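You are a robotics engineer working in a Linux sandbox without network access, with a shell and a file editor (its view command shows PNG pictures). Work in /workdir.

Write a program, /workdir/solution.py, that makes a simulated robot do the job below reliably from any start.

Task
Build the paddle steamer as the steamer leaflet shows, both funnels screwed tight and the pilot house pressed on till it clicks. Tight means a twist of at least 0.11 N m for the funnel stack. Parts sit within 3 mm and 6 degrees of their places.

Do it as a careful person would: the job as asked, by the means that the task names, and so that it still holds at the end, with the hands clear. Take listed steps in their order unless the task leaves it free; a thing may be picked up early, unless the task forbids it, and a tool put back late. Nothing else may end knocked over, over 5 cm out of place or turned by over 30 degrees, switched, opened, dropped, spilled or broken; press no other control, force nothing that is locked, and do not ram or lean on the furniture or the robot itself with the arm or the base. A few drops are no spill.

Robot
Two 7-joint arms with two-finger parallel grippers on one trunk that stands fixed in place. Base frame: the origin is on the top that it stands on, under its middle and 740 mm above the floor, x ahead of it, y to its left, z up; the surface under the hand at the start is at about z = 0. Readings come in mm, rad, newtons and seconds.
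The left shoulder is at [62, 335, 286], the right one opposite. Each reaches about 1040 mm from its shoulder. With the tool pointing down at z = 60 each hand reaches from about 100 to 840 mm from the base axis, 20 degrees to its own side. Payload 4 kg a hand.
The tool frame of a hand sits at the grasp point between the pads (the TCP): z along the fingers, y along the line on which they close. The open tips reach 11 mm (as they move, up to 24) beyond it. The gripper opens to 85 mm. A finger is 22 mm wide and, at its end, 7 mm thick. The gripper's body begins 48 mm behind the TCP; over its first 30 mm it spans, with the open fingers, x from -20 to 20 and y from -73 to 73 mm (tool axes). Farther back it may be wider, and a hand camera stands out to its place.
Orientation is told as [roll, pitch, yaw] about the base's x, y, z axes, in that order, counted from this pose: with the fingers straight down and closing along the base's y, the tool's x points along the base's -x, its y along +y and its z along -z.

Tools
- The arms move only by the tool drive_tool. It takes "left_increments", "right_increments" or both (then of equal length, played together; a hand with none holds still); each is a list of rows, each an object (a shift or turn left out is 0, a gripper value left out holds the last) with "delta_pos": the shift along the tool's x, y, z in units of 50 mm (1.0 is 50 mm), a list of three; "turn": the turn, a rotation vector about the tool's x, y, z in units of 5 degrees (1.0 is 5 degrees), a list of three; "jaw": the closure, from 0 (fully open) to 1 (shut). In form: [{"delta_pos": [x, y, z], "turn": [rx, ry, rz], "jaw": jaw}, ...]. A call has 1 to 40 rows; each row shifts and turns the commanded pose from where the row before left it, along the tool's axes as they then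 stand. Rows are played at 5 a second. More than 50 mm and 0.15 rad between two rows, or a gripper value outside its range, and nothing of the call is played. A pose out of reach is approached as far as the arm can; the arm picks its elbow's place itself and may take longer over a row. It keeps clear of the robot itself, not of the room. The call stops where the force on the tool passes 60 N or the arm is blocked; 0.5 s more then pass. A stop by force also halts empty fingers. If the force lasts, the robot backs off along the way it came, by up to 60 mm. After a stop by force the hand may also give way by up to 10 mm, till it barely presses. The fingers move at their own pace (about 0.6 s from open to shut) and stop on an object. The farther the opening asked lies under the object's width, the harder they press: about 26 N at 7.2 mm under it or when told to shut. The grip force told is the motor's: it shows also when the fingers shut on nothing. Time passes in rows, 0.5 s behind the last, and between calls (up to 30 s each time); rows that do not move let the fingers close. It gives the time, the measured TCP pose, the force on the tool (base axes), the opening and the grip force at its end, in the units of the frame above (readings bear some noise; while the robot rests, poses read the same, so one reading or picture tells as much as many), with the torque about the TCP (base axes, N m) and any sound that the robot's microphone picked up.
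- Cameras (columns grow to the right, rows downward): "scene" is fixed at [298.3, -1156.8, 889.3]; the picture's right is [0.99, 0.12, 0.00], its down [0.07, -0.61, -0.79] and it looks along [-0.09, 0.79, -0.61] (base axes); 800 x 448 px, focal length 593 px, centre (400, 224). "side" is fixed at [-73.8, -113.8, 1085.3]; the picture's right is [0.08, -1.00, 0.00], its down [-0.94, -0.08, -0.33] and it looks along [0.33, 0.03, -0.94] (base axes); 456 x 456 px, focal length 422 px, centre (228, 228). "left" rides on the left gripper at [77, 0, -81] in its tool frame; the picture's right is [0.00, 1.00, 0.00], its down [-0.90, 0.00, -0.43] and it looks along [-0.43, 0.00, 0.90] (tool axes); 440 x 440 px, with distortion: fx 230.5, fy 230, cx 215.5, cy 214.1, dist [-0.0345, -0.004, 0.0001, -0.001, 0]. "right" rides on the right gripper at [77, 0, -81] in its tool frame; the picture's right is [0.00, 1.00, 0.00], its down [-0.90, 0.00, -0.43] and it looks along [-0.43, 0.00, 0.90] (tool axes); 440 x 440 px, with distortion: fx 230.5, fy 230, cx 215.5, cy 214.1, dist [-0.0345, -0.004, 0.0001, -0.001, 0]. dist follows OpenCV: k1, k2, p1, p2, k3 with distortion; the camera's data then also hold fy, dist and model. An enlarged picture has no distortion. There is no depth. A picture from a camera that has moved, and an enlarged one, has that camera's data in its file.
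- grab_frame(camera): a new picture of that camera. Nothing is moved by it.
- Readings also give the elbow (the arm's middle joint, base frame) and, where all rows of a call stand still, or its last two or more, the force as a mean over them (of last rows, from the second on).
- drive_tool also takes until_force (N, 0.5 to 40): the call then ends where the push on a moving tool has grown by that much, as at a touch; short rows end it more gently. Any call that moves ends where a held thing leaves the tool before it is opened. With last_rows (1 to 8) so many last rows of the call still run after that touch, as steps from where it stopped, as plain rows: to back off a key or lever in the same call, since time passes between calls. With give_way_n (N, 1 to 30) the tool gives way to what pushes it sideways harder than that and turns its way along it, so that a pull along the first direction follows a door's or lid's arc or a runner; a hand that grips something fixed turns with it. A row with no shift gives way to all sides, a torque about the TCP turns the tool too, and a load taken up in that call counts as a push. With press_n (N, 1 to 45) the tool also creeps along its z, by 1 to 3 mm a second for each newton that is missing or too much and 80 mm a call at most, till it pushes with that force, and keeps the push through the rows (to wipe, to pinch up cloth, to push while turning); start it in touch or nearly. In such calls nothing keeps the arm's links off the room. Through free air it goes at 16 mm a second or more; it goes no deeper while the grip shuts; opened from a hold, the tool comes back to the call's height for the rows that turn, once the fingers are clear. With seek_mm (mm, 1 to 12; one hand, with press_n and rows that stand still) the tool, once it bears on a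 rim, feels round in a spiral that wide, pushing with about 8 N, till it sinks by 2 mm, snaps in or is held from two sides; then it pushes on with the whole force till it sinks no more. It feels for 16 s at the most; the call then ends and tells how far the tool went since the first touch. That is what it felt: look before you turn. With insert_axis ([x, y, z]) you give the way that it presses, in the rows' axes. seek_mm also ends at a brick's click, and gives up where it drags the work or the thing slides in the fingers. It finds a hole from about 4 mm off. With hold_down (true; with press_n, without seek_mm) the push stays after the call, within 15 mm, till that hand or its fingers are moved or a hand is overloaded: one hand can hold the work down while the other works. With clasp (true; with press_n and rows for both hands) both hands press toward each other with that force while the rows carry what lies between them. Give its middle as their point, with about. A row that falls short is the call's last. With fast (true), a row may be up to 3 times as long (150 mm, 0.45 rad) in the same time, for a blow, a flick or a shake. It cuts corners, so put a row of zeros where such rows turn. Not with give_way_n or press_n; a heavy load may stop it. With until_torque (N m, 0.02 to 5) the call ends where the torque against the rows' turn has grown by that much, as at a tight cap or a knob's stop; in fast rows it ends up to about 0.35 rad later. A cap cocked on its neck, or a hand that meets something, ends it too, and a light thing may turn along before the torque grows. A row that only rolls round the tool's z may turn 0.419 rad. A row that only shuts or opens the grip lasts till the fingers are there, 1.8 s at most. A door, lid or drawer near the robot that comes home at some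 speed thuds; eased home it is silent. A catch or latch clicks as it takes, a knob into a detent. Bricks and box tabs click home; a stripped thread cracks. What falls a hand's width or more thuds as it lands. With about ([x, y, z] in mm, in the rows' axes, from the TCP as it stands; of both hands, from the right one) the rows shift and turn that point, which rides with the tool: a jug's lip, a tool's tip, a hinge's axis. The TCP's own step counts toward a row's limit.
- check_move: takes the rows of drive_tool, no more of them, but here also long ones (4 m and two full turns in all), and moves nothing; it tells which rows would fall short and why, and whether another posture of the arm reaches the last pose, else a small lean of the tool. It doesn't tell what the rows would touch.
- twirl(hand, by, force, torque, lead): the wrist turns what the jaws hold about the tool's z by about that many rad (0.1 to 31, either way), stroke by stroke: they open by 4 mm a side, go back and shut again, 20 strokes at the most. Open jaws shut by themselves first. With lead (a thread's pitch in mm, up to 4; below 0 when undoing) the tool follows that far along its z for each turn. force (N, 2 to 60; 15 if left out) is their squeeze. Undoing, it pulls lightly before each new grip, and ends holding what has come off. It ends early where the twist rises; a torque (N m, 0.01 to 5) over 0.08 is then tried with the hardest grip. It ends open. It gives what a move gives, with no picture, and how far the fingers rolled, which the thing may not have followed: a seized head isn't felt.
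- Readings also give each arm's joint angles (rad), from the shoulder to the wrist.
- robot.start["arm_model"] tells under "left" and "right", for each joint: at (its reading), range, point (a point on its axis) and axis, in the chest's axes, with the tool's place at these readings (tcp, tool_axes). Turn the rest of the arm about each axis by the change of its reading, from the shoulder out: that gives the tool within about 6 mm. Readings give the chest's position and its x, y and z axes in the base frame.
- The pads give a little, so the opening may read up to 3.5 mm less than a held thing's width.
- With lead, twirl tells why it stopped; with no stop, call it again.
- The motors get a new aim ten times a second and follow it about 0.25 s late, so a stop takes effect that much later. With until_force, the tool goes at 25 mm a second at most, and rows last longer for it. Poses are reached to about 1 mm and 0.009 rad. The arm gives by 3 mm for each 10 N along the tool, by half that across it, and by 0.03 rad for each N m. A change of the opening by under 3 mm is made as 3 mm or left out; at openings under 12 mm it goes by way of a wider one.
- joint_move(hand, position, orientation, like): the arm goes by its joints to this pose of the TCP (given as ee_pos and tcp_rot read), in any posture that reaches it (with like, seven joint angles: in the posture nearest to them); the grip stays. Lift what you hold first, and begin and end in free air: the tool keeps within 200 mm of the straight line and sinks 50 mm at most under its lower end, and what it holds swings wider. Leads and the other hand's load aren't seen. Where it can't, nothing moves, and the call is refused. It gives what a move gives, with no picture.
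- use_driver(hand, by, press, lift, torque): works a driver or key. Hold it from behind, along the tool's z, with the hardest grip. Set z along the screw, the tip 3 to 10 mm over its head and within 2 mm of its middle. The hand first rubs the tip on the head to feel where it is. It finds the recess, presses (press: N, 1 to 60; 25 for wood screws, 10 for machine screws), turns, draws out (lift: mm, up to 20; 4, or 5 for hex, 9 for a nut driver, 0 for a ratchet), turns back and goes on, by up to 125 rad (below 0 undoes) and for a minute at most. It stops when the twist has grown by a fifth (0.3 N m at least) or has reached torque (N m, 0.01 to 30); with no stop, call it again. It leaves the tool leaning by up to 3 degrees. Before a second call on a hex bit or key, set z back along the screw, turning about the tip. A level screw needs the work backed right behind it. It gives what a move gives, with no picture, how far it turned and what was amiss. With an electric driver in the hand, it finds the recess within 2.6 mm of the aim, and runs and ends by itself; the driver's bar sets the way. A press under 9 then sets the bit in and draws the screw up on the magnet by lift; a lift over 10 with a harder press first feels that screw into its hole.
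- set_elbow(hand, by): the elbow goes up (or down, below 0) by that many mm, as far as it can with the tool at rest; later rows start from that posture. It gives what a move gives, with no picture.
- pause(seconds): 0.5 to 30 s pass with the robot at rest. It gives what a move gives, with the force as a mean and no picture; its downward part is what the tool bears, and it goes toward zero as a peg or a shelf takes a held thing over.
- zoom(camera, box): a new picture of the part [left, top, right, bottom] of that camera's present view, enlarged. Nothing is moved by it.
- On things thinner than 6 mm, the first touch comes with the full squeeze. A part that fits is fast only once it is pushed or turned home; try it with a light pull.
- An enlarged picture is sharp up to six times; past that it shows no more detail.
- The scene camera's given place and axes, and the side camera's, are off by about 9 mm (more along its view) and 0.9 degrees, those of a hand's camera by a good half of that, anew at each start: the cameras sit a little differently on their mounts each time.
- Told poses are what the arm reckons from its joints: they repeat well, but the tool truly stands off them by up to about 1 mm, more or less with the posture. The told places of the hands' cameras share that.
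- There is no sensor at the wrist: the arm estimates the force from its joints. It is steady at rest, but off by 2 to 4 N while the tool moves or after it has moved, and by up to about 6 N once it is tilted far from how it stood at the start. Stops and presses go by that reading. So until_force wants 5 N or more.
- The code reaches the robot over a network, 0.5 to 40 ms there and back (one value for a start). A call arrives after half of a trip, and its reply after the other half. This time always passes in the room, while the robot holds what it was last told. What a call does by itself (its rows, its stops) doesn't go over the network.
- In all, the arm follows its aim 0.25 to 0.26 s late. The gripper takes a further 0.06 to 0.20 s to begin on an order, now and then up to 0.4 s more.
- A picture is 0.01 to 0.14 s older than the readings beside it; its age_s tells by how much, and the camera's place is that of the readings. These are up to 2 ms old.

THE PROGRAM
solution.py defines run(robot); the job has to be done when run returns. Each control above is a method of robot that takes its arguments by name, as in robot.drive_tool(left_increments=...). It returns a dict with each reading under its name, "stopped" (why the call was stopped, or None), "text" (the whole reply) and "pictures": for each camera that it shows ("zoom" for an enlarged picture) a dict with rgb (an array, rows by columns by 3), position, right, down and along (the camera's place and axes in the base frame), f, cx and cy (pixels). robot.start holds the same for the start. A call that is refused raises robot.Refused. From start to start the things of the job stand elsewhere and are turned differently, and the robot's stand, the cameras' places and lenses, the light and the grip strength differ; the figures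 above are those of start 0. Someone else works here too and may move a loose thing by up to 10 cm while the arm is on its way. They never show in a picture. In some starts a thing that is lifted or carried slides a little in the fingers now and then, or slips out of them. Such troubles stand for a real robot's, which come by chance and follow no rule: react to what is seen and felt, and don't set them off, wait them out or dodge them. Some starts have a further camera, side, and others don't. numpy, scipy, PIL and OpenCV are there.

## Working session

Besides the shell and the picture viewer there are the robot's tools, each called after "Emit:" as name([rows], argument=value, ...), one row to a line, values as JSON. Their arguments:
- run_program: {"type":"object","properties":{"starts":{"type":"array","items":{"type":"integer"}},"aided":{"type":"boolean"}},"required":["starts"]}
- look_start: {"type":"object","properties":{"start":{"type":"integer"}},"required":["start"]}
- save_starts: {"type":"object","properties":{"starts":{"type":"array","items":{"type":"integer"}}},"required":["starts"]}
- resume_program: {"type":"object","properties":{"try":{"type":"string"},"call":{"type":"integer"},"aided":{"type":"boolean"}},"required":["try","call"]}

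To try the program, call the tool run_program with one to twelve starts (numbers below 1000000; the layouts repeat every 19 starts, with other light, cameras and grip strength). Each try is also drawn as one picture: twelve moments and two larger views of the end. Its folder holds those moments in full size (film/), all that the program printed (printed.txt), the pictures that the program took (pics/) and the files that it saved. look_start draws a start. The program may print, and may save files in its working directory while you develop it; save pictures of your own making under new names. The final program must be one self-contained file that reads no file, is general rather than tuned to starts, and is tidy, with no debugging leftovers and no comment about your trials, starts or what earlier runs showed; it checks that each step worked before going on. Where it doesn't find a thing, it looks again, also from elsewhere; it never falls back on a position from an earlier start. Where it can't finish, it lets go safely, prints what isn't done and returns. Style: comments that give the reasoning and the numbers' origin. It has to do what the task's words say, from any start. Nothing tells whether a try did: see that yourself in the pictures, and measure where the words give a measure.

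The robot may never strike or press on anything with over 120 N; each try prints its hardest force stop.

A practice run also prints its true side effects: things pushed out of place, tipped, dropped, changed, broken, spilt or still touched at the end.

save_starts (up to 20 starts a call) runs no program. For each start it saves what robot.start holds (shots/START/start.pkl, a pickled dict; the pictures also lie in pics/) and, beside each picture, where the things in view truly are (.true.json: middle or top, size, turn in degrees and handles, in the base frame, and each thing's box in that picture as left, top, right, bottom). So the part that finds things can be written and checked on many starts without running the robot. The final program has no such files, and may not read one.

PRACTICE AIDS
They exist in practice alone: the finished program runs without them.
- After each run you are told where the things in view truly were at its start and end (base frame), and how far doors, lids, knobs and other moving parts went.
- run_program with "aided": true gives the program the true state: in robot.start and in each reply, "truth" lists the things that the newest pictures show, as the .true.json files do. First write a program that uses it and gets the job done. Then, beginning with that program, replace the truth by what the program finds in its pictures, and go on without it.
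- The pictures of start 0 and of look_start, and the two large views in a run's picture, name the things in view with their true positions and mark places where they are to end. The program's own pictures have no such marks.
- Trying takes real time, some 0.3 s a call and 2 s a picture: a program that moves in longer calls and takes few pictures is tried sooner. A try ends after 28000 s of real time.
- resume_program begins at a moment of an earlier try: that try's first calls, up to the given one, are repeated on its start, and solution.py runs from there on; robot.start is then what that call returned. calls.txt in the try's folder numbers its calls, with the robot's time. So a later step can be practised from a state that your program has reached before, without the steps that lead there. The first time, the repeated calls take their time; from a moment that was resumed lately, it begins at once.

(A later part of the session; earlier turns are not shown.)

Emit:
run_program(starts=[123,124,125,126,127,128,129,130,131,132,133,135])

```text
start 123: the program ran to its end; ended at 1197 s after 357 calls; force stops 0; side effects: none; picture: runs/026_start123/film.png
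truly, at the start (base frame, mm): steamer hull middle [324.0, 146.0, 54.0], turned -148.0 degrees; saloon block middle [177.0, 514.0, 24.0], turned 17.0 degrees; promenade deck middle [313.0, 466.0, 21.0], turned -82.0 degrees; berth block middle [186.0, -127.0, 22.0], turned 2.0 degrees; steamer roof middle [308.0, -125.0, 26.0], turned 104.0 degrees; paddle wheel middle [397.0, 540.0, 33.0], turned 143.0 degrees; toy barrel middle [200.0, 422.0, 24.0], turned -40.0 degrees; toy barrel middle [371.0, 357.0, 24.0], turned 48.0 degrees; toy flagstaff middle [254.0, 6.0, 5.0], turned 168.0 degrees; funnel stack middle [267.0, -352.0, 12.0], turned 49.0 degrees; funnel stack middle [385.0, -156.0, 21.0], turned 179.0 degrees; pilot house middle [410.0, -331.0, 14.0], turned -8.0 degrees; tower leaflet middle [604.0, -75.0, 133.0], turned -90.0 degrees; fittings board middle [325.0, -165.0, 9.0], turned -90.0 degrees; steamer leaflet middle [604.0, 385.0, 133.0], turned -90.0 degrees; deck board middle [317.0, 469.0, 9.0], turned -82.0 degrees
truly, at the end (base frame, mm): steamer hull middle [324.0, 146.0, 54.0], turned -148.0 degrees; saloon block middle [177.0, 514.0, 24.0], turned 17.0 degrees; promenade deck middle [313.0, 466.0, 21.0], turned -82.0 degrees; berth block middle [186.0, -127.0, 22.0], turned 2.0 degrees; steamer roof middle [308.0, -125.0, 26.0], turned 104.0 degrees; paddle wheel middle [397.0, 540.0, 33.0], turned 143.0 degrees; toy barrel middle [-49.0, -427.0, 11.0], turned -81.0 degrees; toy barrel middle [371.0, 357.0, 24.0], turned 48.0 degrees; toy flagstaff middle [254.0, 6.0, 5.0], turned 168.0 degrees; funnel stack middle [267.0, -352.0, 12.0], turned 49.0 degrees; funnel stack middle [385.0, -156.0, 21.0], turned 179.0 degrees; pilot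 house middle [410.0, -331.0, 14.0], turned -8.0 degrees; mitre lock knob middle [17.0, -520.0, 187.0], turned to -0.0 degrees (shut 0.0, open 120.0); mitre gauge head middle [17.0, -529.0, 145.0], turned to -0.0 degrees (shut 0.0, open 60.0); mitre gauge middle [17.0, -580.0, 130.0], turned -90.0 degrees; shortest rough log middle [125.0, -540.0, 137.0], turned -90.0 degrees
truly, parts that move: mitre lock knob turns from 0 (shut) to 120 (open) degrees: -0 at the start, -0 to -0 on the way, -0 at the end; mitre gauge head turns from 0 (shut) to 60 (open) degrees: -0 at the start, -0 to -0 on the way, -0 at the end
Stopped: the barrel could not be built in. Not built in: barrel, barrel, paddle wheel, saloon block, promenade deck, berth block, roof, funnel, funnel, flagstaff, pilot house.

start 124: the program ran to its end; ended at 1302 s after 718 calls; force stops 0; side effects: none; picture: runs/026_start124/film.png
truly, at the start (base frame, mm): steamer hull middle [255.0, 72.0, 54.0], turned 19.0 degrees; saloon block middle [214.0, 461.0, 24.0], turned -44.0 degrees; promenade deck middle [331.0, 374.0, 21.0], turned -94.0 degrees; berth block middle [216.0, -279.0, 22.0], turned -89.0 degrees; steamer roof middle [295.0, -398.0, 19.0], turned -97.0 degrees; paddle wheel middle [452.0, 461.0, 33.0], turned -170.0 degrees; toy barrel middle [248.0, 332.0, 24.0], turned 68.0 degrees; toy barrel middle [386.0, 249.0, 24.0], turned -23.0 degrees; toy flagstaff middle [491.0, -260.0, 17.0], turned 100.0 degrees; funnel stack middle [415.0, -41.0, 12.0], turned 79.0 degrees; funnel stack middle [213.0, -172.0, 21.0], turned -11.0 degrees; pilot house middle [451.0, -208.0, 24.0], turned -29.0 degrees; steamer leaflet middle [604.0, 285.0, 133.0], turned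 -90.0 degrees; tower leaflet middle [604.0, -175.0, 133.0], turned -90.0 degrees; deck board middle [336.0, 376.0, 9.0], turned -94.0 degrees; fittings board middle [316.0, -278.0, 9.0], turned -89.0 degrees
truly, at the end (base frame, mm): steamer hull middle [252.0, 71.0, 54.0], turned 17.0 degrees; saloon block middle [246.0, 68.0, 39.0], turned 17.0 degrees; promenade deck middle [248.0, 69.0, 58.0], turned 17.0 degrees; berth block middle [245.0, 68.0, 75.0], turned 17.0 degrees; steamer roof middle [249.0, 70.0, 96.0], turned 17.0 degrees; paddle wheel middle [123.0, 32.0, 30.0], turned -163.0 degrees; toy barrel middle [358.0, 86.0, 33.0], turned 42.0 degrees; toy barrel middle [350.0, 117.0, 33.0], turned -81.0 degrees; toy flagstaff middle [382.0, 110.0, 59.0], turned 19.0 degrees; funnel stack middle [250.0, 70.0, 122.0], turned 123.0 degrees; funnel stack middle [201.0, 55.0, 122.0], turned 95.0 degrees; pilot house middle [294.0, 83.0, 111.0], turned 16.0 degrees
The steamer is built: the funnels bore 0.21 and 0.21 N m, and the pilot house clicked.

start 125: the program ran to its end; ended at 1088 s after 612 calls; force stops 0; side effects: none; picture: runs/026_start125/film.png
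truly, at the start (base frame, mm): steamer hull middle [244.0, -80.0, 54.0], turned -23.0 degrees; saloon block middle [221.0, 138.0, 24.0], turned -68.0 degrees; promenade deck middle [329.0, 239.0, 21.0], turned -85.0 degrees; berth block middle [180.0, -355.0, 22.0], turned 78.0 degrees; steamer roof middle [295.0, -326.0, 26.0], turned 95.0 degrees; paddle wheel middle [293.0, 444.0, 24.0], turned -74.0 degrees; toy barrel middle [434.0, 215.0, 24.0], turned 88.0 degrees; toy barrel middle [455.0, 271.0, 24.0], turned -74.0 degrees; toy flagstaff middle [225.0, -243.0, 44.0], turned 59.0 degrees; funnel stack middle [421.0, -382.0, 18.0], turned -53.0 degrees; funnel stack middle [254.0, -452.0, 21.0], turned -155.0 degrees; pilot house middle [384.0, -477.0, 24.0], turned 18.0 degrees; steamer leaflet middle [604.0, 185.0, 133.0], turned -90.0 degrees; tower leaflet middle [604.0, -275.0, 133.0], turned -90.0 degrees; deck board middle [333.0, 242.0, 9.0], turned -85.0 degrees; fittings board middle [275.0, -362.0, 9.0], turned -98.0 degrees
truly, at the end (base frame, mm): steamer hull middle [238.0, -89.0, 54.0], turned -32.0 degrees; saloon block middle [232.0, -85.0, 39.0], turned -32.0 degrees; promenade deck middle [235.0, -87.0, 58.0], turned -32.0 degrees; berth block middle [232.0, -85.0, 75.0], turned -32.0 degrees; steamer roof middle [235.0, -87.0, 96.0], turned -32.0 degrees; paddle wheel middle [125.0, -16.0, 30.0], turned -32.0 degrees; toy barrel middle [337.0, -132.0, 33.0], turned 4.0 degrees; toy barrel middle [320.0, -159.0, 33.0], turned -145.0 degrees; toy flagstaff middle [353.0, -161.0, 59.0], turned -31.0 degrees; funnel stack middle [193.0, -60.0, 122.0], turned -3.0 degrees; funnel stack middle [237.0, -88.0, 122.0], turned -168.0 degrees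; pilot house middle [275.0, -112.0, 111.0], turned 58.0 degrees
The steamer is built: the funnels bore 0.36 and 0.33 N m, and the pilot house clicked.

start 126: the program ran to its end; ended at 1283 s after 719 calls; force stops 0; side effects: none; picture: runs/026_start126/film.png
truly, at the start (base frame, mm): steamer hull middle [300.0, -44.0, 54.0], turned -86.0 degrees; saloon block middle [187.0, 208.0, 24.0], turned 159.0 degrees; promenade deck middle [308.0, 276.0, 21.0], turned -92.0 degrees; berth block middle [220.0, -453.0, 22.0], turned 113.0 degrees; steamer roof middle [362.0, -344.0, 23.0], turned -3.0 degrees; paddle wheel middle [486.0, 263.0, 24.0], turned 0.0 degrees; toy barrel middle [332.0, 155.0, 24.0], turned 92.0 degrees; toy barrel middle [219.0, 292.0, 24.0], turned -93.0 degrees; toy flagstaff middle [183.0, -283.0, 44.0], turned -144.0 degrees; funnel stack middle [233.0, -259.0, 21.0], turned -68.0 degrees; funnel stack middle [318.0, -482.0, 21.0], turned 12.0 degrees; pilot house middle [378.0, -525.0, 14.0], turned 125.0 degrees; fittings board middle [309.0, -365.0, 9.0], turned -89.0 degrees; long notched log middle [442.0, -750.0, 145.0], turned -90.0 degrees; long notched log middle [407.0, -750.0, 145.0], turned -91.0 degrees; tower leaflet middle [604.0, -275.0, 133.0], turned -90.0 degrees
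truly, at the end (base frame, mm): steamer hull middle [300.0, -44.0, 54.0], turned -90.0 degrees; saloon block middle [300.0, -37.0, 39.0], turned -90.0 degrees; promenade deck middle [299.0, -40.0, 58.0], turned -90.0 degrees; berth block middle [299.0, -36.0, 75.0], turned -90.0 degrees; steamer roof middle [299.0, -41.0, 96.0], turned -90.0 degrees; paddle wheel middle [298.0, 92.0, 30.0], turned -90.0 degrees; toy barrel middle [316.0, -150.0, 33.0], turned 71.0 degrees; toy barrel middle [284.0, -150.0, 33.0], turned -92.0 degrees; toy flagstaff middle [300.0, -179.0, 59.0], turned -90.0 degrees; funnel stack middle [299.0, 10.0, 122.0], turned 119.0 degrees; funnel stack middle [300.0, -42.0, 122.0], turned -65.0 degrees; pilot house middle [300.0, -88.0, 111.0], turned -90.0 degrees
The steamer is built: the funnels bore 0.31 and 0.31 N m, and the pilot house clicked.

start 127: the program ran to its end; ended at 1109 s after 615 calls; force stops 0; side effects: none; picture: runs/026_start127/film.png
truly, at the start (base frame, mm): steamer hull middle [314.0, 134.0, 54.0], turned -128.0 degrees; saloon block middle [180.0, 448.0, 24.0], turned 50.0 degrees; promenade deck middle [296.0, 450.0, 21.0], turned -79.0 degrees; berth block middle [184.0, -325.0, 22.0], turned 60.0 degrees; steamer roof middle [309.0, -235.0, 26.0], turned -80.0 degrees; paddle wheel middle [433.0, 362.0, 33.0], turned -39.0 degrees; toy barrel middle [197.0, 321.0, 24.0], turned -30.0 degrees; toy barrel middle [482.0, 483.0, 15.0], turned -93.0 degrees; toy flagstaff middle [386.0, -99.0, 44.0], turned -141.0 degrees; funnel stack middle [423.0, -145.0, 21.0], turned -81.0 degrees; funnel stack middle [488.0, -270.0, 12.0], turned -5.0 degrees; pilot house middle [375.0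, -238.0, 24.0], turned -80.0 degrees; steamer leaflet middle [604.0, 335.0, 133.0], turned -90.0 degrees; tower leaflet middle [604.0, -125.0, 133.0], turned -90.0 degrees; fittings board middle [313.0, -230.0, 9.0], turned -80.0 degrees; deck board middle [300.0, 454.0, 9.0], turned -79.0 degrees
truly, at the end (base frame, mm): steamer hull middle [312.0, 137.0, 54.0], turned -131.0 degrees; saloon block middle [317.0, 142.0, 39.0], turned -131.0 degrees; promenade deck middle [315.0, 140.0, 58.0], turned -131.0 degrees; berth block middle [318.0, 143.0, 75.0], turned -131.0 degrees; steamer roof middle [314.0, 139.0, 96.0], turned -131.0 degrees; paddle wheel middle [401.0, 239.0, 30.0], turned 49.0 degrees; toy barrel middle [255.0, 46.0, 33.0], turned 1.0 degrees; toy barrel middle [231.0, 66.0, 33.0], turned 179.0 degrees; toy flagstaff middle [224.0, 34.0, 59.0], turned -130.0 degrees; funnel stack middle [348.0, 178.0, 122.0], turned -10.0 degrees; funnel stack middle [314.0, 138.0, 122.0], turned 143.0 degrees; pilot house middle [283.0, 103.0, 111.0], turned -41.0 degrees
The steamer is built: the funnels bore 0.21 and 0.21 N m, and the pilot house clicked.

start 128: the program ran to its end; ended at 1231 s after 674 calls; force stops 0; side effects: none; picture: runs/026_start128/film.png
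truly, at the start (base frame, mm): steamer hull middle [295.0, -8.0, 54.0], turned 36.0 degrees; saloon block middle [180.0, 199.0, 23.0], turned 147.0 degrees; promenade deck middle [320.0, 287.0, 21.0], turned -89.0 degrees; berth block middle [178.0, -406.0, 21.0], turned -124.0 degrees; steamer roof middle [315.0, -426.0, 25.0], turned 81.0 degrees; paddle wheel middle [416.0, 289.0, 33.0], turned -104.0 degrees; toy barrel middle [252.0, 313.0, 24.0], turned 60.0 degrees; toy barrel middle [319.0, 129.0, 11.0], turned -180.0 degrees; toy flagstaff middle [335.0, -251.0, 44.0], turned -38.0 degrees; funnel stack middle [242.0, -244.0, 21.0], turned 50.0 degrees; funnel stack middle [405.0, -587.0, 12.0], turned -85.0 degrees; pilot house middle [452.0, -382.0, 24.0], turned -111.0 degrees; steamer leaflet middle [586.0, 168.0, 133.0], turned -89.0 degrees; tower leaflet middle [604.0, -275.0, 133.0], turned -90.0 degrees; fittings board middle [327.0, -366.0, 9.0], turned -87.0 degrees; deck board middle [325.0, 290.0, 9.0], turned -89.0 degrees
truly, at the end (base frame, mm): steamer hull middle [296.0, -7.0, 54.0], turned 29.0 degrees; saloon block middle [290.0, -10.0, 39.0], turned 29.0 degrees; promenade deck middle [292.0, -9.0, 58.0], turned 29.0 degrees; berth block middle [288.0, -11.0, 75.0], turned 29.0 degrees; steamer roof middle [293.0, -8.0, 96.0], turned 29.0 degrees; paddle wheel middle [177.0, -73.0, 30.0], turned -151.0 degrees; toy barrel middle [396.0, 31.0, 33.0], turned -11.0 degrees; toy barrel middle [381.0, 59.0, 33.0], turned 146.0 degrees; toy flagstaff middle [414.0, 59.0, 59.0], turned 29.0 degrees; funnel stack middle [248.0, -33.0, 122.0], turned -90.0 degrees; funnel stack middle [294.0, -8.0, 122.0], turned -107.0 degrees; pilot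 house middle [334.0, 15.0, 111.0], turned -61.0 degrees
truly, parts that move: mitre lock knob turns from 0 (shut) to 120 (open) degrees: -0 at the start, -0 to -0 on the way, -0 at the end
The steamer is built: the funnels bore 0.26 and 0.19 N m, and the pilot house clicked.

start 129: the program ran to its end; ended at 1132 s after 652 calls; force stops 0; side effects: none; picture: runs/026_start129/film.png
truly, at the start (base frame, mm): steamer hull middle [302.0, 165.0, 54.0], turned 32.0 degrees; saloon block middle [174.0, 492.0, 24.0], turned 145.0 degrees; promenade deck middle [310.0, 510.0, 21.0], turned -90.0 degrees; berth block middle [179.0, -188.0, 22.0], turned -70.0 degrees; steamer roof middle [331.0, -304.0, 20.0], turned -98.0 degrees; paddle wheel middle [411.0, 592.0, 33.0], turned -90.0 degrees; toy barrel middle [381.0, 467.0, 24.0], turned 101.0 degrees; toy barrel middle [390.0, 415.0, 24.0], turned -99.0 degrees; toy flagstaff middle [446.0, -196.0, 44.0], turned 31.0 degrees; funnel stack middle [277.0, -103.0, 21.0], turned -112.0 degrees; funnel stack middle [474.0, -304.0, 17.0], turned -22.0 degrees; pilot house middle [254.0, -174.0, 24.0], turned -24.0 degrees; steamer leaflet middle [584.0, 456.0, 133.0], turned -92.0 degrees; tower leaflet middle [604.0, -75.0, 133.0], turned -90.0 degrees; fittings board middle [319.0, -203.0, 9.0], turned -91.0 degrees; deck board middle [315.0, 512.0, 9.0], turned -90.0 degrees
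truly, at the end (base frame, mm): steamer hull middle [305.0, 162.0, 54.0], turned 31.0 degrees; saloon block middle [299.0, 159.0, 39.0], turned 31.0 degrees; promenade deck middle [301.0, 160.0, 58.0], turned 31.0 degrees; berth block middle [298.0, 158.0, 75.0], turned 30.0 degrees; steamer roof middle [303.0, 161.0, 96.0], turned 31.0 degrees; paddle wheel middle [189.0, 93.0, 30.0], turned -149.0 degrees; toy barrel middle [388.0, 231.0, 33.0], turned 97.0 degrees; toy barrel middle [404.0, 203.0, 33.0], turned -160.0 degrees; toy flagstaff middle [421.0, 232.0, 59.0], turned 31.0 degrees; funnel stack middle [258.0, 135.0, 122.0], turned -149.0 degrees; funnel stack middle [303.0, 161.0, 122.0], turned 54.0 degrees; pilot house middle [343.0, 185.0, 111.0], turned 30.0 degrees
truly, parts that move: mitre gauge head turns from 0 (shut) to 60 (open) degrees: -0 at the start, -0 to -0 on the way, -0 at the end
The steamer is built: the funnels bore 0.16 and 0.32 N m, and the pilot house clicked.

start 130: the program ran to its end; ended at 1016 s after 585 calls; force stops 0; side effects: none; picture: runs/026_start130/film.png
truly, at the start (base frame, mm): steamer hull middle [288.0, 149.0, 54.0], turned 28.0 degrees; saloon block middle [181.0, 462.0, 24.0], turned 17.0 degrees; promenade deck middle [320.0, 458.0, 21.0], turned -90.0 degrees; berth block middle [179.0, -185.0, 22.0], turned -3.0 degrees; steamer roof middle [294.0, -26.0, 18.0], turned 18.0 degrees; paddle wheel middle [460.0, 550.0, 33.0], turned 167.0 degrees; toy barrel middle [452.0, 463.0, 24.0], turned -57.0 degrees; toy barrel middle [257.0, 372.0, 24.0], turned -42.0 degrees; toy flagstaff middle [356.0, -310.0, 35.0], turned 41.0 degrees; funnel stack middle [266.0, -158.0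, 21.0], turned -98.0 degrees; funnel stack middle [371.0, -250.0, 21.0], turned -49.0 degrees; pilot house middle [452.0, -69.0, 24.0], turned -178.0 degrees; tower leaflet middle [604.0, -75.0, 133.0], turned -90.0 degrees; steamer leaflet middle [604.0, 385.0, 133.0], turned -90.0 degrees; fittings board middle [317.0, -151.0, 9.0], turned -88.0 degrees; deck board middle [325.0, 460.0, 9.0], turned -90.0 degrees
truly, at the end (base frame, mm): steamer hull middle [288.0, 154.0, 54.0], turned 24.0 degrees; saloon block middle [282.0, 151.0, 39.0], turned 24.0 degrees; promenade deck middle [284.0, 152.0, 58.0], turned 24.0 degrees; berth block middle [281.0, 151.0, 75.0], turned 25.0 degrees; steamer roof middle [286.0, 153.0, 96.0], turned 25.0 degrees; paddle wheel middle [166.0, 98.0, 30.0], turned 25.0 degrees; toy barrel middle [392.0, 184.0, 33.0], turned -69.0 degrees; toy barrel middle [378.0, 212.0, 33.0], turned -23.0 degrees; toy flagstaff middle [411.0, 210.0, 59.0], turned 24.0 degrees; funnel stack middle [239.0, 131.0, 122.0], turned -78.0 degrees; funnel stack middle [286.0, 153.0, 122.0], turned -89.0 degrees; pilot house middle [329.0, 172.0, 111.0], turned -156.0 degrees
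truly, parts that move: mitre lock knob turns from 0 (shut) to 120 (open) degrees: -0 at the start, -0 to -0 on the way, -0 at the end; mitre gauge head turns from 0 (shut) to 60 (open) degrees: -0 at the start, -0 to -0 on the way, -0 at the end
The steamer is built: the funnels bore 0.20 and 0.31 N m, and the pilot house clicked.

start 131: the program ran to its end; ended at 1280 s after 735 calls; force stops 0; side effects: none; picture: runs/026_start131/film.png
truly, at the start (base frame, mm): steamer hull middle [272.0, -48.0, 54.0], turned 119.0 degrees; saloon block middle [184.0, 199.0, 24.0], turned 27.0 degrees; promenade deck middle [308.0, 274.0, 21.0], turned -89.0 degrees; berth block middle [191.0, -377.0, 22.0], turned 147.0 degrees; steamer roof middle [400.0, -377.0, 18.0], turned 9.0 degrees; paddle wheel middle [377.0, 396.0, 33.0], turned 179.0 degrees; toy barrel middle [293.0, 444.0, 11.0], turned 178.0 degrees; toy barrel middle [442.0, 283.0, 24.0], turned -170.0 degrees; toy flagstaff middle [383.0, -258.0, 44.0], turned -96.0 degrees; funnel stack middle [449.0, -197.0, 12.0], turned -103.0 degrees; funnel stack middle [341.0, -259.0, 20.0], turned -156.0 degrees; pilot house middle [390.0, -454.0, 24.0], turned 7.0 degrees; tower leaflet middle [604.0, -275.0, 133.0], turned -90.0 degrees; steamer leaflet middle [592.0, 204.0, 133.0], turned -88.0 degrees; fittings board middle [319.0, -378.0, 9.0], turned -94.0 degrees; deck board middle [313.0, 277.0, 9.0], turned -89.0 degrees
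truly, at the end (base frame, mm): steamer hull middle [271.0, -47.0, 54.0], turned 119.0 degrees; saloon block middle [275.0, -54.0, 39.0], turned 119.0 degrees; promenade deck middle [274.0, -50.0, 58.0], turned 119.0 degrees; berth block middle [276.0, -53.0, 75.0], turned 119.0 degrees; steamer roof middle [273.0, -50.0, 96.0], turned 119.0 degrees; paddle wheel middle [338.0, -164.0, 30.0], turned 119.0 degrees; toy barrel middle [205.0, 38.0, 33.0], turned 3.0 degrees; toy barrel middle [233.0, 53.0, 33.0], turned -178.0 degrees; toy flagstaff middle [205.0, 71.0, 59.0], turned 118.0 degrees; funnel stack middle [272.0, -49.0, 122.0], turned 30.0 degrees; funnel stack middle [298.0, -94.0, 122.0], turned -13.0 degrees; pilot house middle [251.0, -9.0, 111.0], turned 119.0 degrees
truly, parts that move: mitre lock knob turns from 0 (shut) to 120 (open) degrees: -0 at the start, -0 to -0 on the way, -0 at the end
The steamer is built: the funnels bore 0.19 and 0.20 N m, and the pilot house clicked.

start 132: the program ran to its end; ended at 1272 s after 714 calls; force stops 0; side effects: none; picture: runs/026_start132/film.png
truly, at the start (base frame, mm): steamer hull middle [275.0, 140.0, 54.0], turned -29.0 degrees; saloon block middle [216.0, 595.0, 24.0], turned 157.0 degrees; promenade deck middle [326.0, 493.0, 21.0], turned -97.0 degrees; berth block middle [210.0, -285.0, 22.0], turned 64.0 degrees; steamer roof middle [323.0, -279.0, 23.0], turned -68.0 degrees; paddle wheel middle [439.0, 539.0, 33.0], turned -12.0 degrees; toy barrel middle [220.0, 361.0, 11.0], turned 173.0 degrees; toy barrel middle [491.0, 379.0, 11.0], turned -87.0 degrees; toy flagstaff middle [287.0, -97.0, 44.0], turned 23.0 degrees; funnel stack middle [266.0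, -153.0, 21.0], turned -136.0 degrees; funnel stack middle [222.0, -92.0, 21.0], turned 34.0 degrees; pilot house middle [360.0, -90.0, 24.0], turned -26.0 degrees; steamer leaflet middle [604.0, 385.0, 133.0], turned -90.0 degrees; tower leaflet middle [604.0, -75.0, 133.0], turned -90.0 degrees; fittings board middle [327.0, -201.0, 9.0], turned -93.0 degrees; deck board middle [331.0, 495.0, 9.0], turned -97.0 degrees
truly, at the end (base frame, mm): steamer hull middle [270.0, 140.0, 54.0], turned -39.0 degrees; saloon block middle [264.0, 144.0, 39.0], turned -39.0 degrees; promenade deck middle [267.0, 143.0, 58.0], turned -39.0 degrees; berth block middle [264.0, 145.0, 75.0], turned -39.0 degrees; steamer roof middle [267.0, 142.0, 96.0], turned -40.0 degrees; paddle wheel middle [165.0, 225.0, 30.0], turned -39.0 degrees; toy barrel middle [361.0, 85.0, 33.0], turned 5.0 degrees; toy barrel middle [342.0, 60.0, 33.0], turned -173.0 degrees; toy flagstaff middle [375.0, 54.0, 59.0], turned -42.0 degrees; funnel stack middle [268.0, 141.0, 122.0], turned 21.0 degrees; funnel stack middle [228.0, 174.0, 122.0], turned -129.0 degrees; pilot house middle [303.0, 112.0, 111.0], turned -39.0 degrees
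The steamer is built: the funnels bore 0.19 and 0.28 N m, and the pilot house clicked.

start 133: the program ran to its end; ended at 1368 s after 758 calls; force stops 0; side effects: none; picture: runs/026_start133/film.png
truly, at the start (base frame, mm): steamer hull middle [313.0, -46.0, 54.0], turned -171.0 degrees; saloon block middle [179.0, 346.0, 24.0], turned -79.0 degrees; promenade deck middle [300.0, 271.0, 21.0], turned -93.0 degrees; berth block middle [211.0, -451.0, 22.0], turned -110.0 degrees; steamer roof middle [313.0, -361.0, 26.0], turned -95.0 degrees; paddle wheel middle [419.0, 279.0, 33.0], turned 34.0 degrees; toy barrel middle [329.0, 400.0, 24.0], turned -171.0 degrees; toy barrel middle [201.0, 228.0, 24.0], turned -26.0 degrees; toy flagstaff middle [328.0, -252.0, 44.0], turned -172.0 degrees; funnel stack middle [274.0, -229.0, 20.0], turned 165.0 degrees; funnel stack middle [436.0, -266.0, 21.0], turned 160.0 degrees; pilot house middle [346.0, -515.0, 14.0], turned -161.0 degrees; tower leaflet middle [604.0, -275.0, 133.0], turned -90.0 degrees; steamer leaflet middle [604.0, 185.0, 133.0], turned -90.0 degrees; fittings board middle [319.0, -357.0, 9.0], turned -95.0 degrees; deck board middle [305.0, 274.0, 9.0], turned -93.0 degrees
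truly, at the end (base frame, mm): steamer hull middle [303.0, -35.0, 54.0], turned 170.0 degrees; saloon block middle [310.0, -36.0, 39.0], turned 170.0 degrees; promenade deck middle [307.0, -36.0, 58.0], turned 170.0 degrees; berth block middle [311.0, -36.0, 75.0], turned 170.0 degrees; steamer roof middle [306.0, -36.0, 96.0], turned 170.0 degrees; paddle wheel middle [436.0, -58.0, 30.0], turned -10.0 degrees; toy barrel middle [201.0, -1.0, 33.0], turned 37.0 degrees; toy barrel middle [195.0, -33.0, 33.0], turned -69.0 degrees; toy flagstaff middle [169.0, -12.0, 59.0], turned 174.0 degrees; funnel stack middle [305.0, -36.0, 122.0], turned -49.0 degrees; funnel stack middle [356.0, -45.0, 122.0], turned -114.0 degrees; pilot house middle [259.0, -28.0, 111.0], turned 170.0 degrees
The steamer is built: the funnels bore 0.21 and 0.20 N m, and the pilot house clicked.

start 135: the program ran to its end; ended at 979 s after 568 calls; force stops 0; side effects: none; picture: runs/026_start135/film.png
truly, at the start (base frame, mm): steamer hull middle [266.0, 126.0, 54.0], turned 30.0 degrees; saloon block middle [180.0, 443.0, 24.0], turned -36.0 degrees; promenade deck middle [315.0, 426.0, 21.0], turned -90.0 degrees; berth block middle [191.0, -100.0, 22.0], turned 131.0 degrees; steamer roof middle [223.0, -222.0, 23.0], turned -5.0 degrees; paddle wheel middle [424.0, 550.0, 33.0], turned 46.0 degrees; toy barrel middle [385.0, 437.0, 24.0], turned -95.0 degrees; toy barrel middle [294.0, 541.0, 24.0], turned 129.0 degrees; toy flagstaff middle [279.0, -67.0, 44.0], turned 41.0 degrees; funnel stack middle [422.0, -151.0, 21.0], turned 162.0 degrees; funnel stack middle [330.0, -305.0, 21.0], turned 134.0 degrees; pilot house middle [362.0, -189.0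, 24.0], turned -71.0 degrees; steamer leaflet middle [584.0, 386.0, 133.0], turned -90.0 degrees; tower leaflet middle [604.0, -75.0, 133.0], turned -90.0 degrees; fittings board middle [299.0, -184.0, 9.0], turned -90.0 degrees; deck board middle [320.0, 429.0, 9.0], turned -90.0 degrees
truly, at the end (base frame, mm): steamer hull middle [269.0, 126.0, 54.0], turned 26.0 degrees; saloon block middle [262.0, 123.0, 39.0], turned 26.0 degrees; promenade deck middle [265.0, 124.0, 58.0], turned 26.0 degrees; berth block middle [261.0, 123.0, 75.0], turned 26.0 degrees; steamer roof middle [266.0, 126.0, 96.0], turned 26.0 degrees; paddle wheel middle [147.0, 67.0, 30.0], turned -154.0 degrees; toy barrel middle [357.0, 188.0, 33.0], turned -178.0 degrees; toy barrel middle [371.0, 159.0, 33.0], turned 96.0 degrees; toy flagstaff middle [390.0, 187.0, 59.0], turned 26.0 degrees; funnel stack middle [220.0, 102.0, 122.0], turned -29.0 degrees; funnel stack middle [267.0, 126.0, 122.0], turned -115.0 degrees; pilot house middle [308.0, 147.0, 111.0], turned -64.0 degrees
truly, parts that move: mitre lock knob turns from 0 (shut) to 120 (open) degrees: -0 at the start, -0 to -0 on the way, -0 at the end
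The steamer is built: the funnels bore 0.20 and 0.29 N m, and the pilot house clicked.
```

```bash
cd /workdir; awk '{printf "%s:%s ", $1, substr($4,1,2)}' runs/026_start123/calls.txt | cut -c1-1100 | sed -E 's/^.* 50:/50:/'; echo; for d in runs/02[45]*; do echo -n "${d#runs/}: "; grep -A1 '# offset FLAGSTAFF' $d/log.txt | grep '= offset' | awk '$5<5{printf "%s ", $8}'; echo; done
```

```text
50:jo 51:zo 52:zo 53:zo 54:jo 55:zo 56:zo 57:zo 58:jo 59:zo 60:dr 61:zo 62:dr 63:zo 64:dr 65:zo 66:dr 67:dr 68:jo 69:jo 70:dr 71:jo 72:zo 73:jo 74:zo 75:jo 76:zo 77:zo 78:jo 79:zo 80:zo 81:jo 82:zo 83:zo 84:jo 85:jo 86:zo 87:zo 88:jo 89:zo 90:zo 91:jo 92:zo 93:zo 94:jo 95:jo 96:zo 97:jo 98:zo 99:jo 100:zo 101:jo 102:zo 103:jo 104:zo 105:jo 106:zo 107:jo 108:zo 109:jo 110:zo 111:jo 112:jo 113:jo 114:zo 115:jo 116:zo 117:jo 118:zo 119:jo 120:zo 121:jo 122:zo 123:jo 124:zo 125:jo 126:jo 127:jo 128:zo 129:jo 130:zo 131:jo 132:zo 133:jo 134:zo 135:jo 136:jo 137:jo 138:zo 139:jo 140:zo 141:jo 142:jo 143:zo 144:jo 145:jo 146:zo 147:jo 148:jo 149:jo 150:zo 151:dr 152:jo 153:zo 154:dr 155:jo 156:jo 157:jo 158:zo 159:jo 160:jo 161:jo 162:zo 163:jo 164:jo 165:jo 166:jo 167:jo 168:zo 169:zo 170:jo 171:zo 172:zo 173:

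024_start108: 
024_start109: 3.00 2.48 
024_start110: 4.72 4.72 0.86 4.24 
024_start111: 3.23 3.10 
024_start112: 
024_start113: 
024_start114: 2.55 2.41 2.45 
024_start115: 
025_start115: 1.85 1.81 
025_start116: 0.35 0.36 
025_start117: 7.04 7.04 2.74 2.82 
025_start118: 0.97 1.23 
025_start119: 1.90 1.46 1.47 
025_start120: 1.24 1.06 
025_start121: 0.22 0.06 
025_start122: 4.63 4.63 0.44 0.72 0.66 
```

View /workdir/runs/026_start123/film.png

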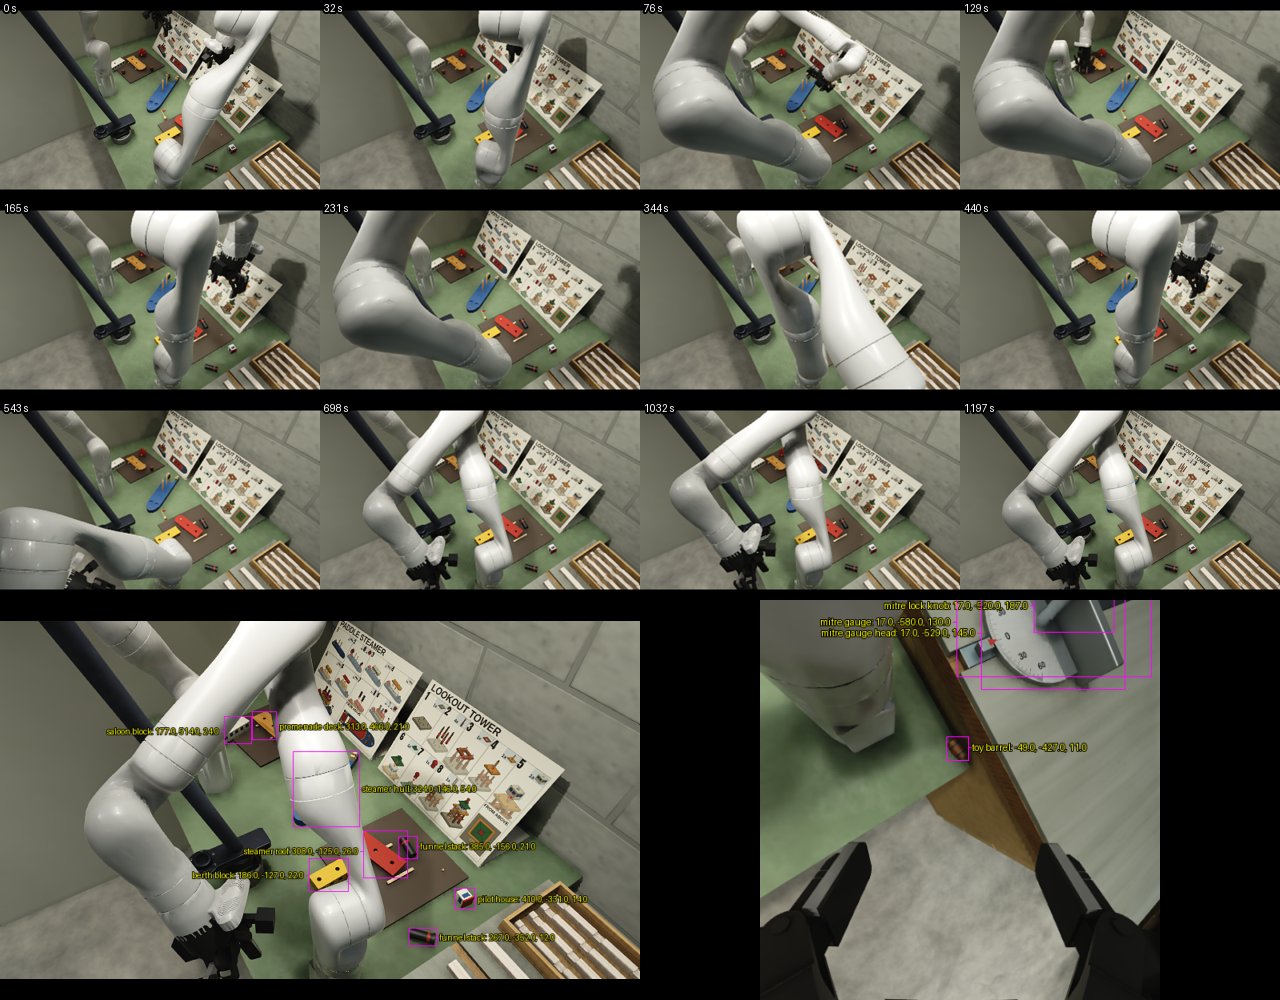

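```bash
cd /workdir && cmp solution.py dev/final_026.py && wc -l solution.py && ls runs | tail -15 && cat runs/026_start123/printed.txt && tail -40 runs/026_start123/calls.txt | cut -c1-200
```

```text
2265 solution.py
025_start120
025_start121
025_start122
026_start123
026_start124
026_start125
026_start126
026_start127
026_start128
026_start129
026_start130
026_start131
026_start132
026_start133
026_start135
Stopped: the barrel could not be built in. Not built in: barrel, barrel, paddle wheel, saloon block, promenade deck, berth block, roof, funnel, funnel, flagstaff, pilot house.
318 1033.7 s zoom
319 1035.5 s joint_move
320 1036.8 s joint_move
321 1036.8 s zoom
322 1062.9 s joint_move
323 1064.6 s joint_move
324 1064.6 s zoom
325 1066.5 s joint_move
326 1067.7 s joint_move
327 1067.8 s zoom
328 1088.1 s joint_move
329 1089.8 s joint_move
330 1089.8 s zoom
331 1091.6 s joint_move
332 1092.8 s joint_move
333 1092.9 s zoom
334 1114.6 s joint_move
335 1116.2 s joint_move
336 1116.3 s zoom
337 1118.1 s joint_move
338 1119.4 s joint_move
339 1119.4 s zoom
340 1140.2 s joint_move
341 1141.9 s joint_move
342 1141.9 s zoom
343 1143.7 s joint_move
344 1145.0 s joint_move
345 1145.0 s zoom
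346 1166.6 s joint_move
347 1168.3 s joint_move
348 1168.3 s zoom
349 1170.1 s joint_move
350 1171.4 s joint_move
351 1171.4 s zoom
352 1192.3 s joint_move
353 1194.0 s joint_move
354 1194.0 s zoom
355 1195.8 s joint_move
356 1197.1 s joint_move
357 1197.1 s zoom
```

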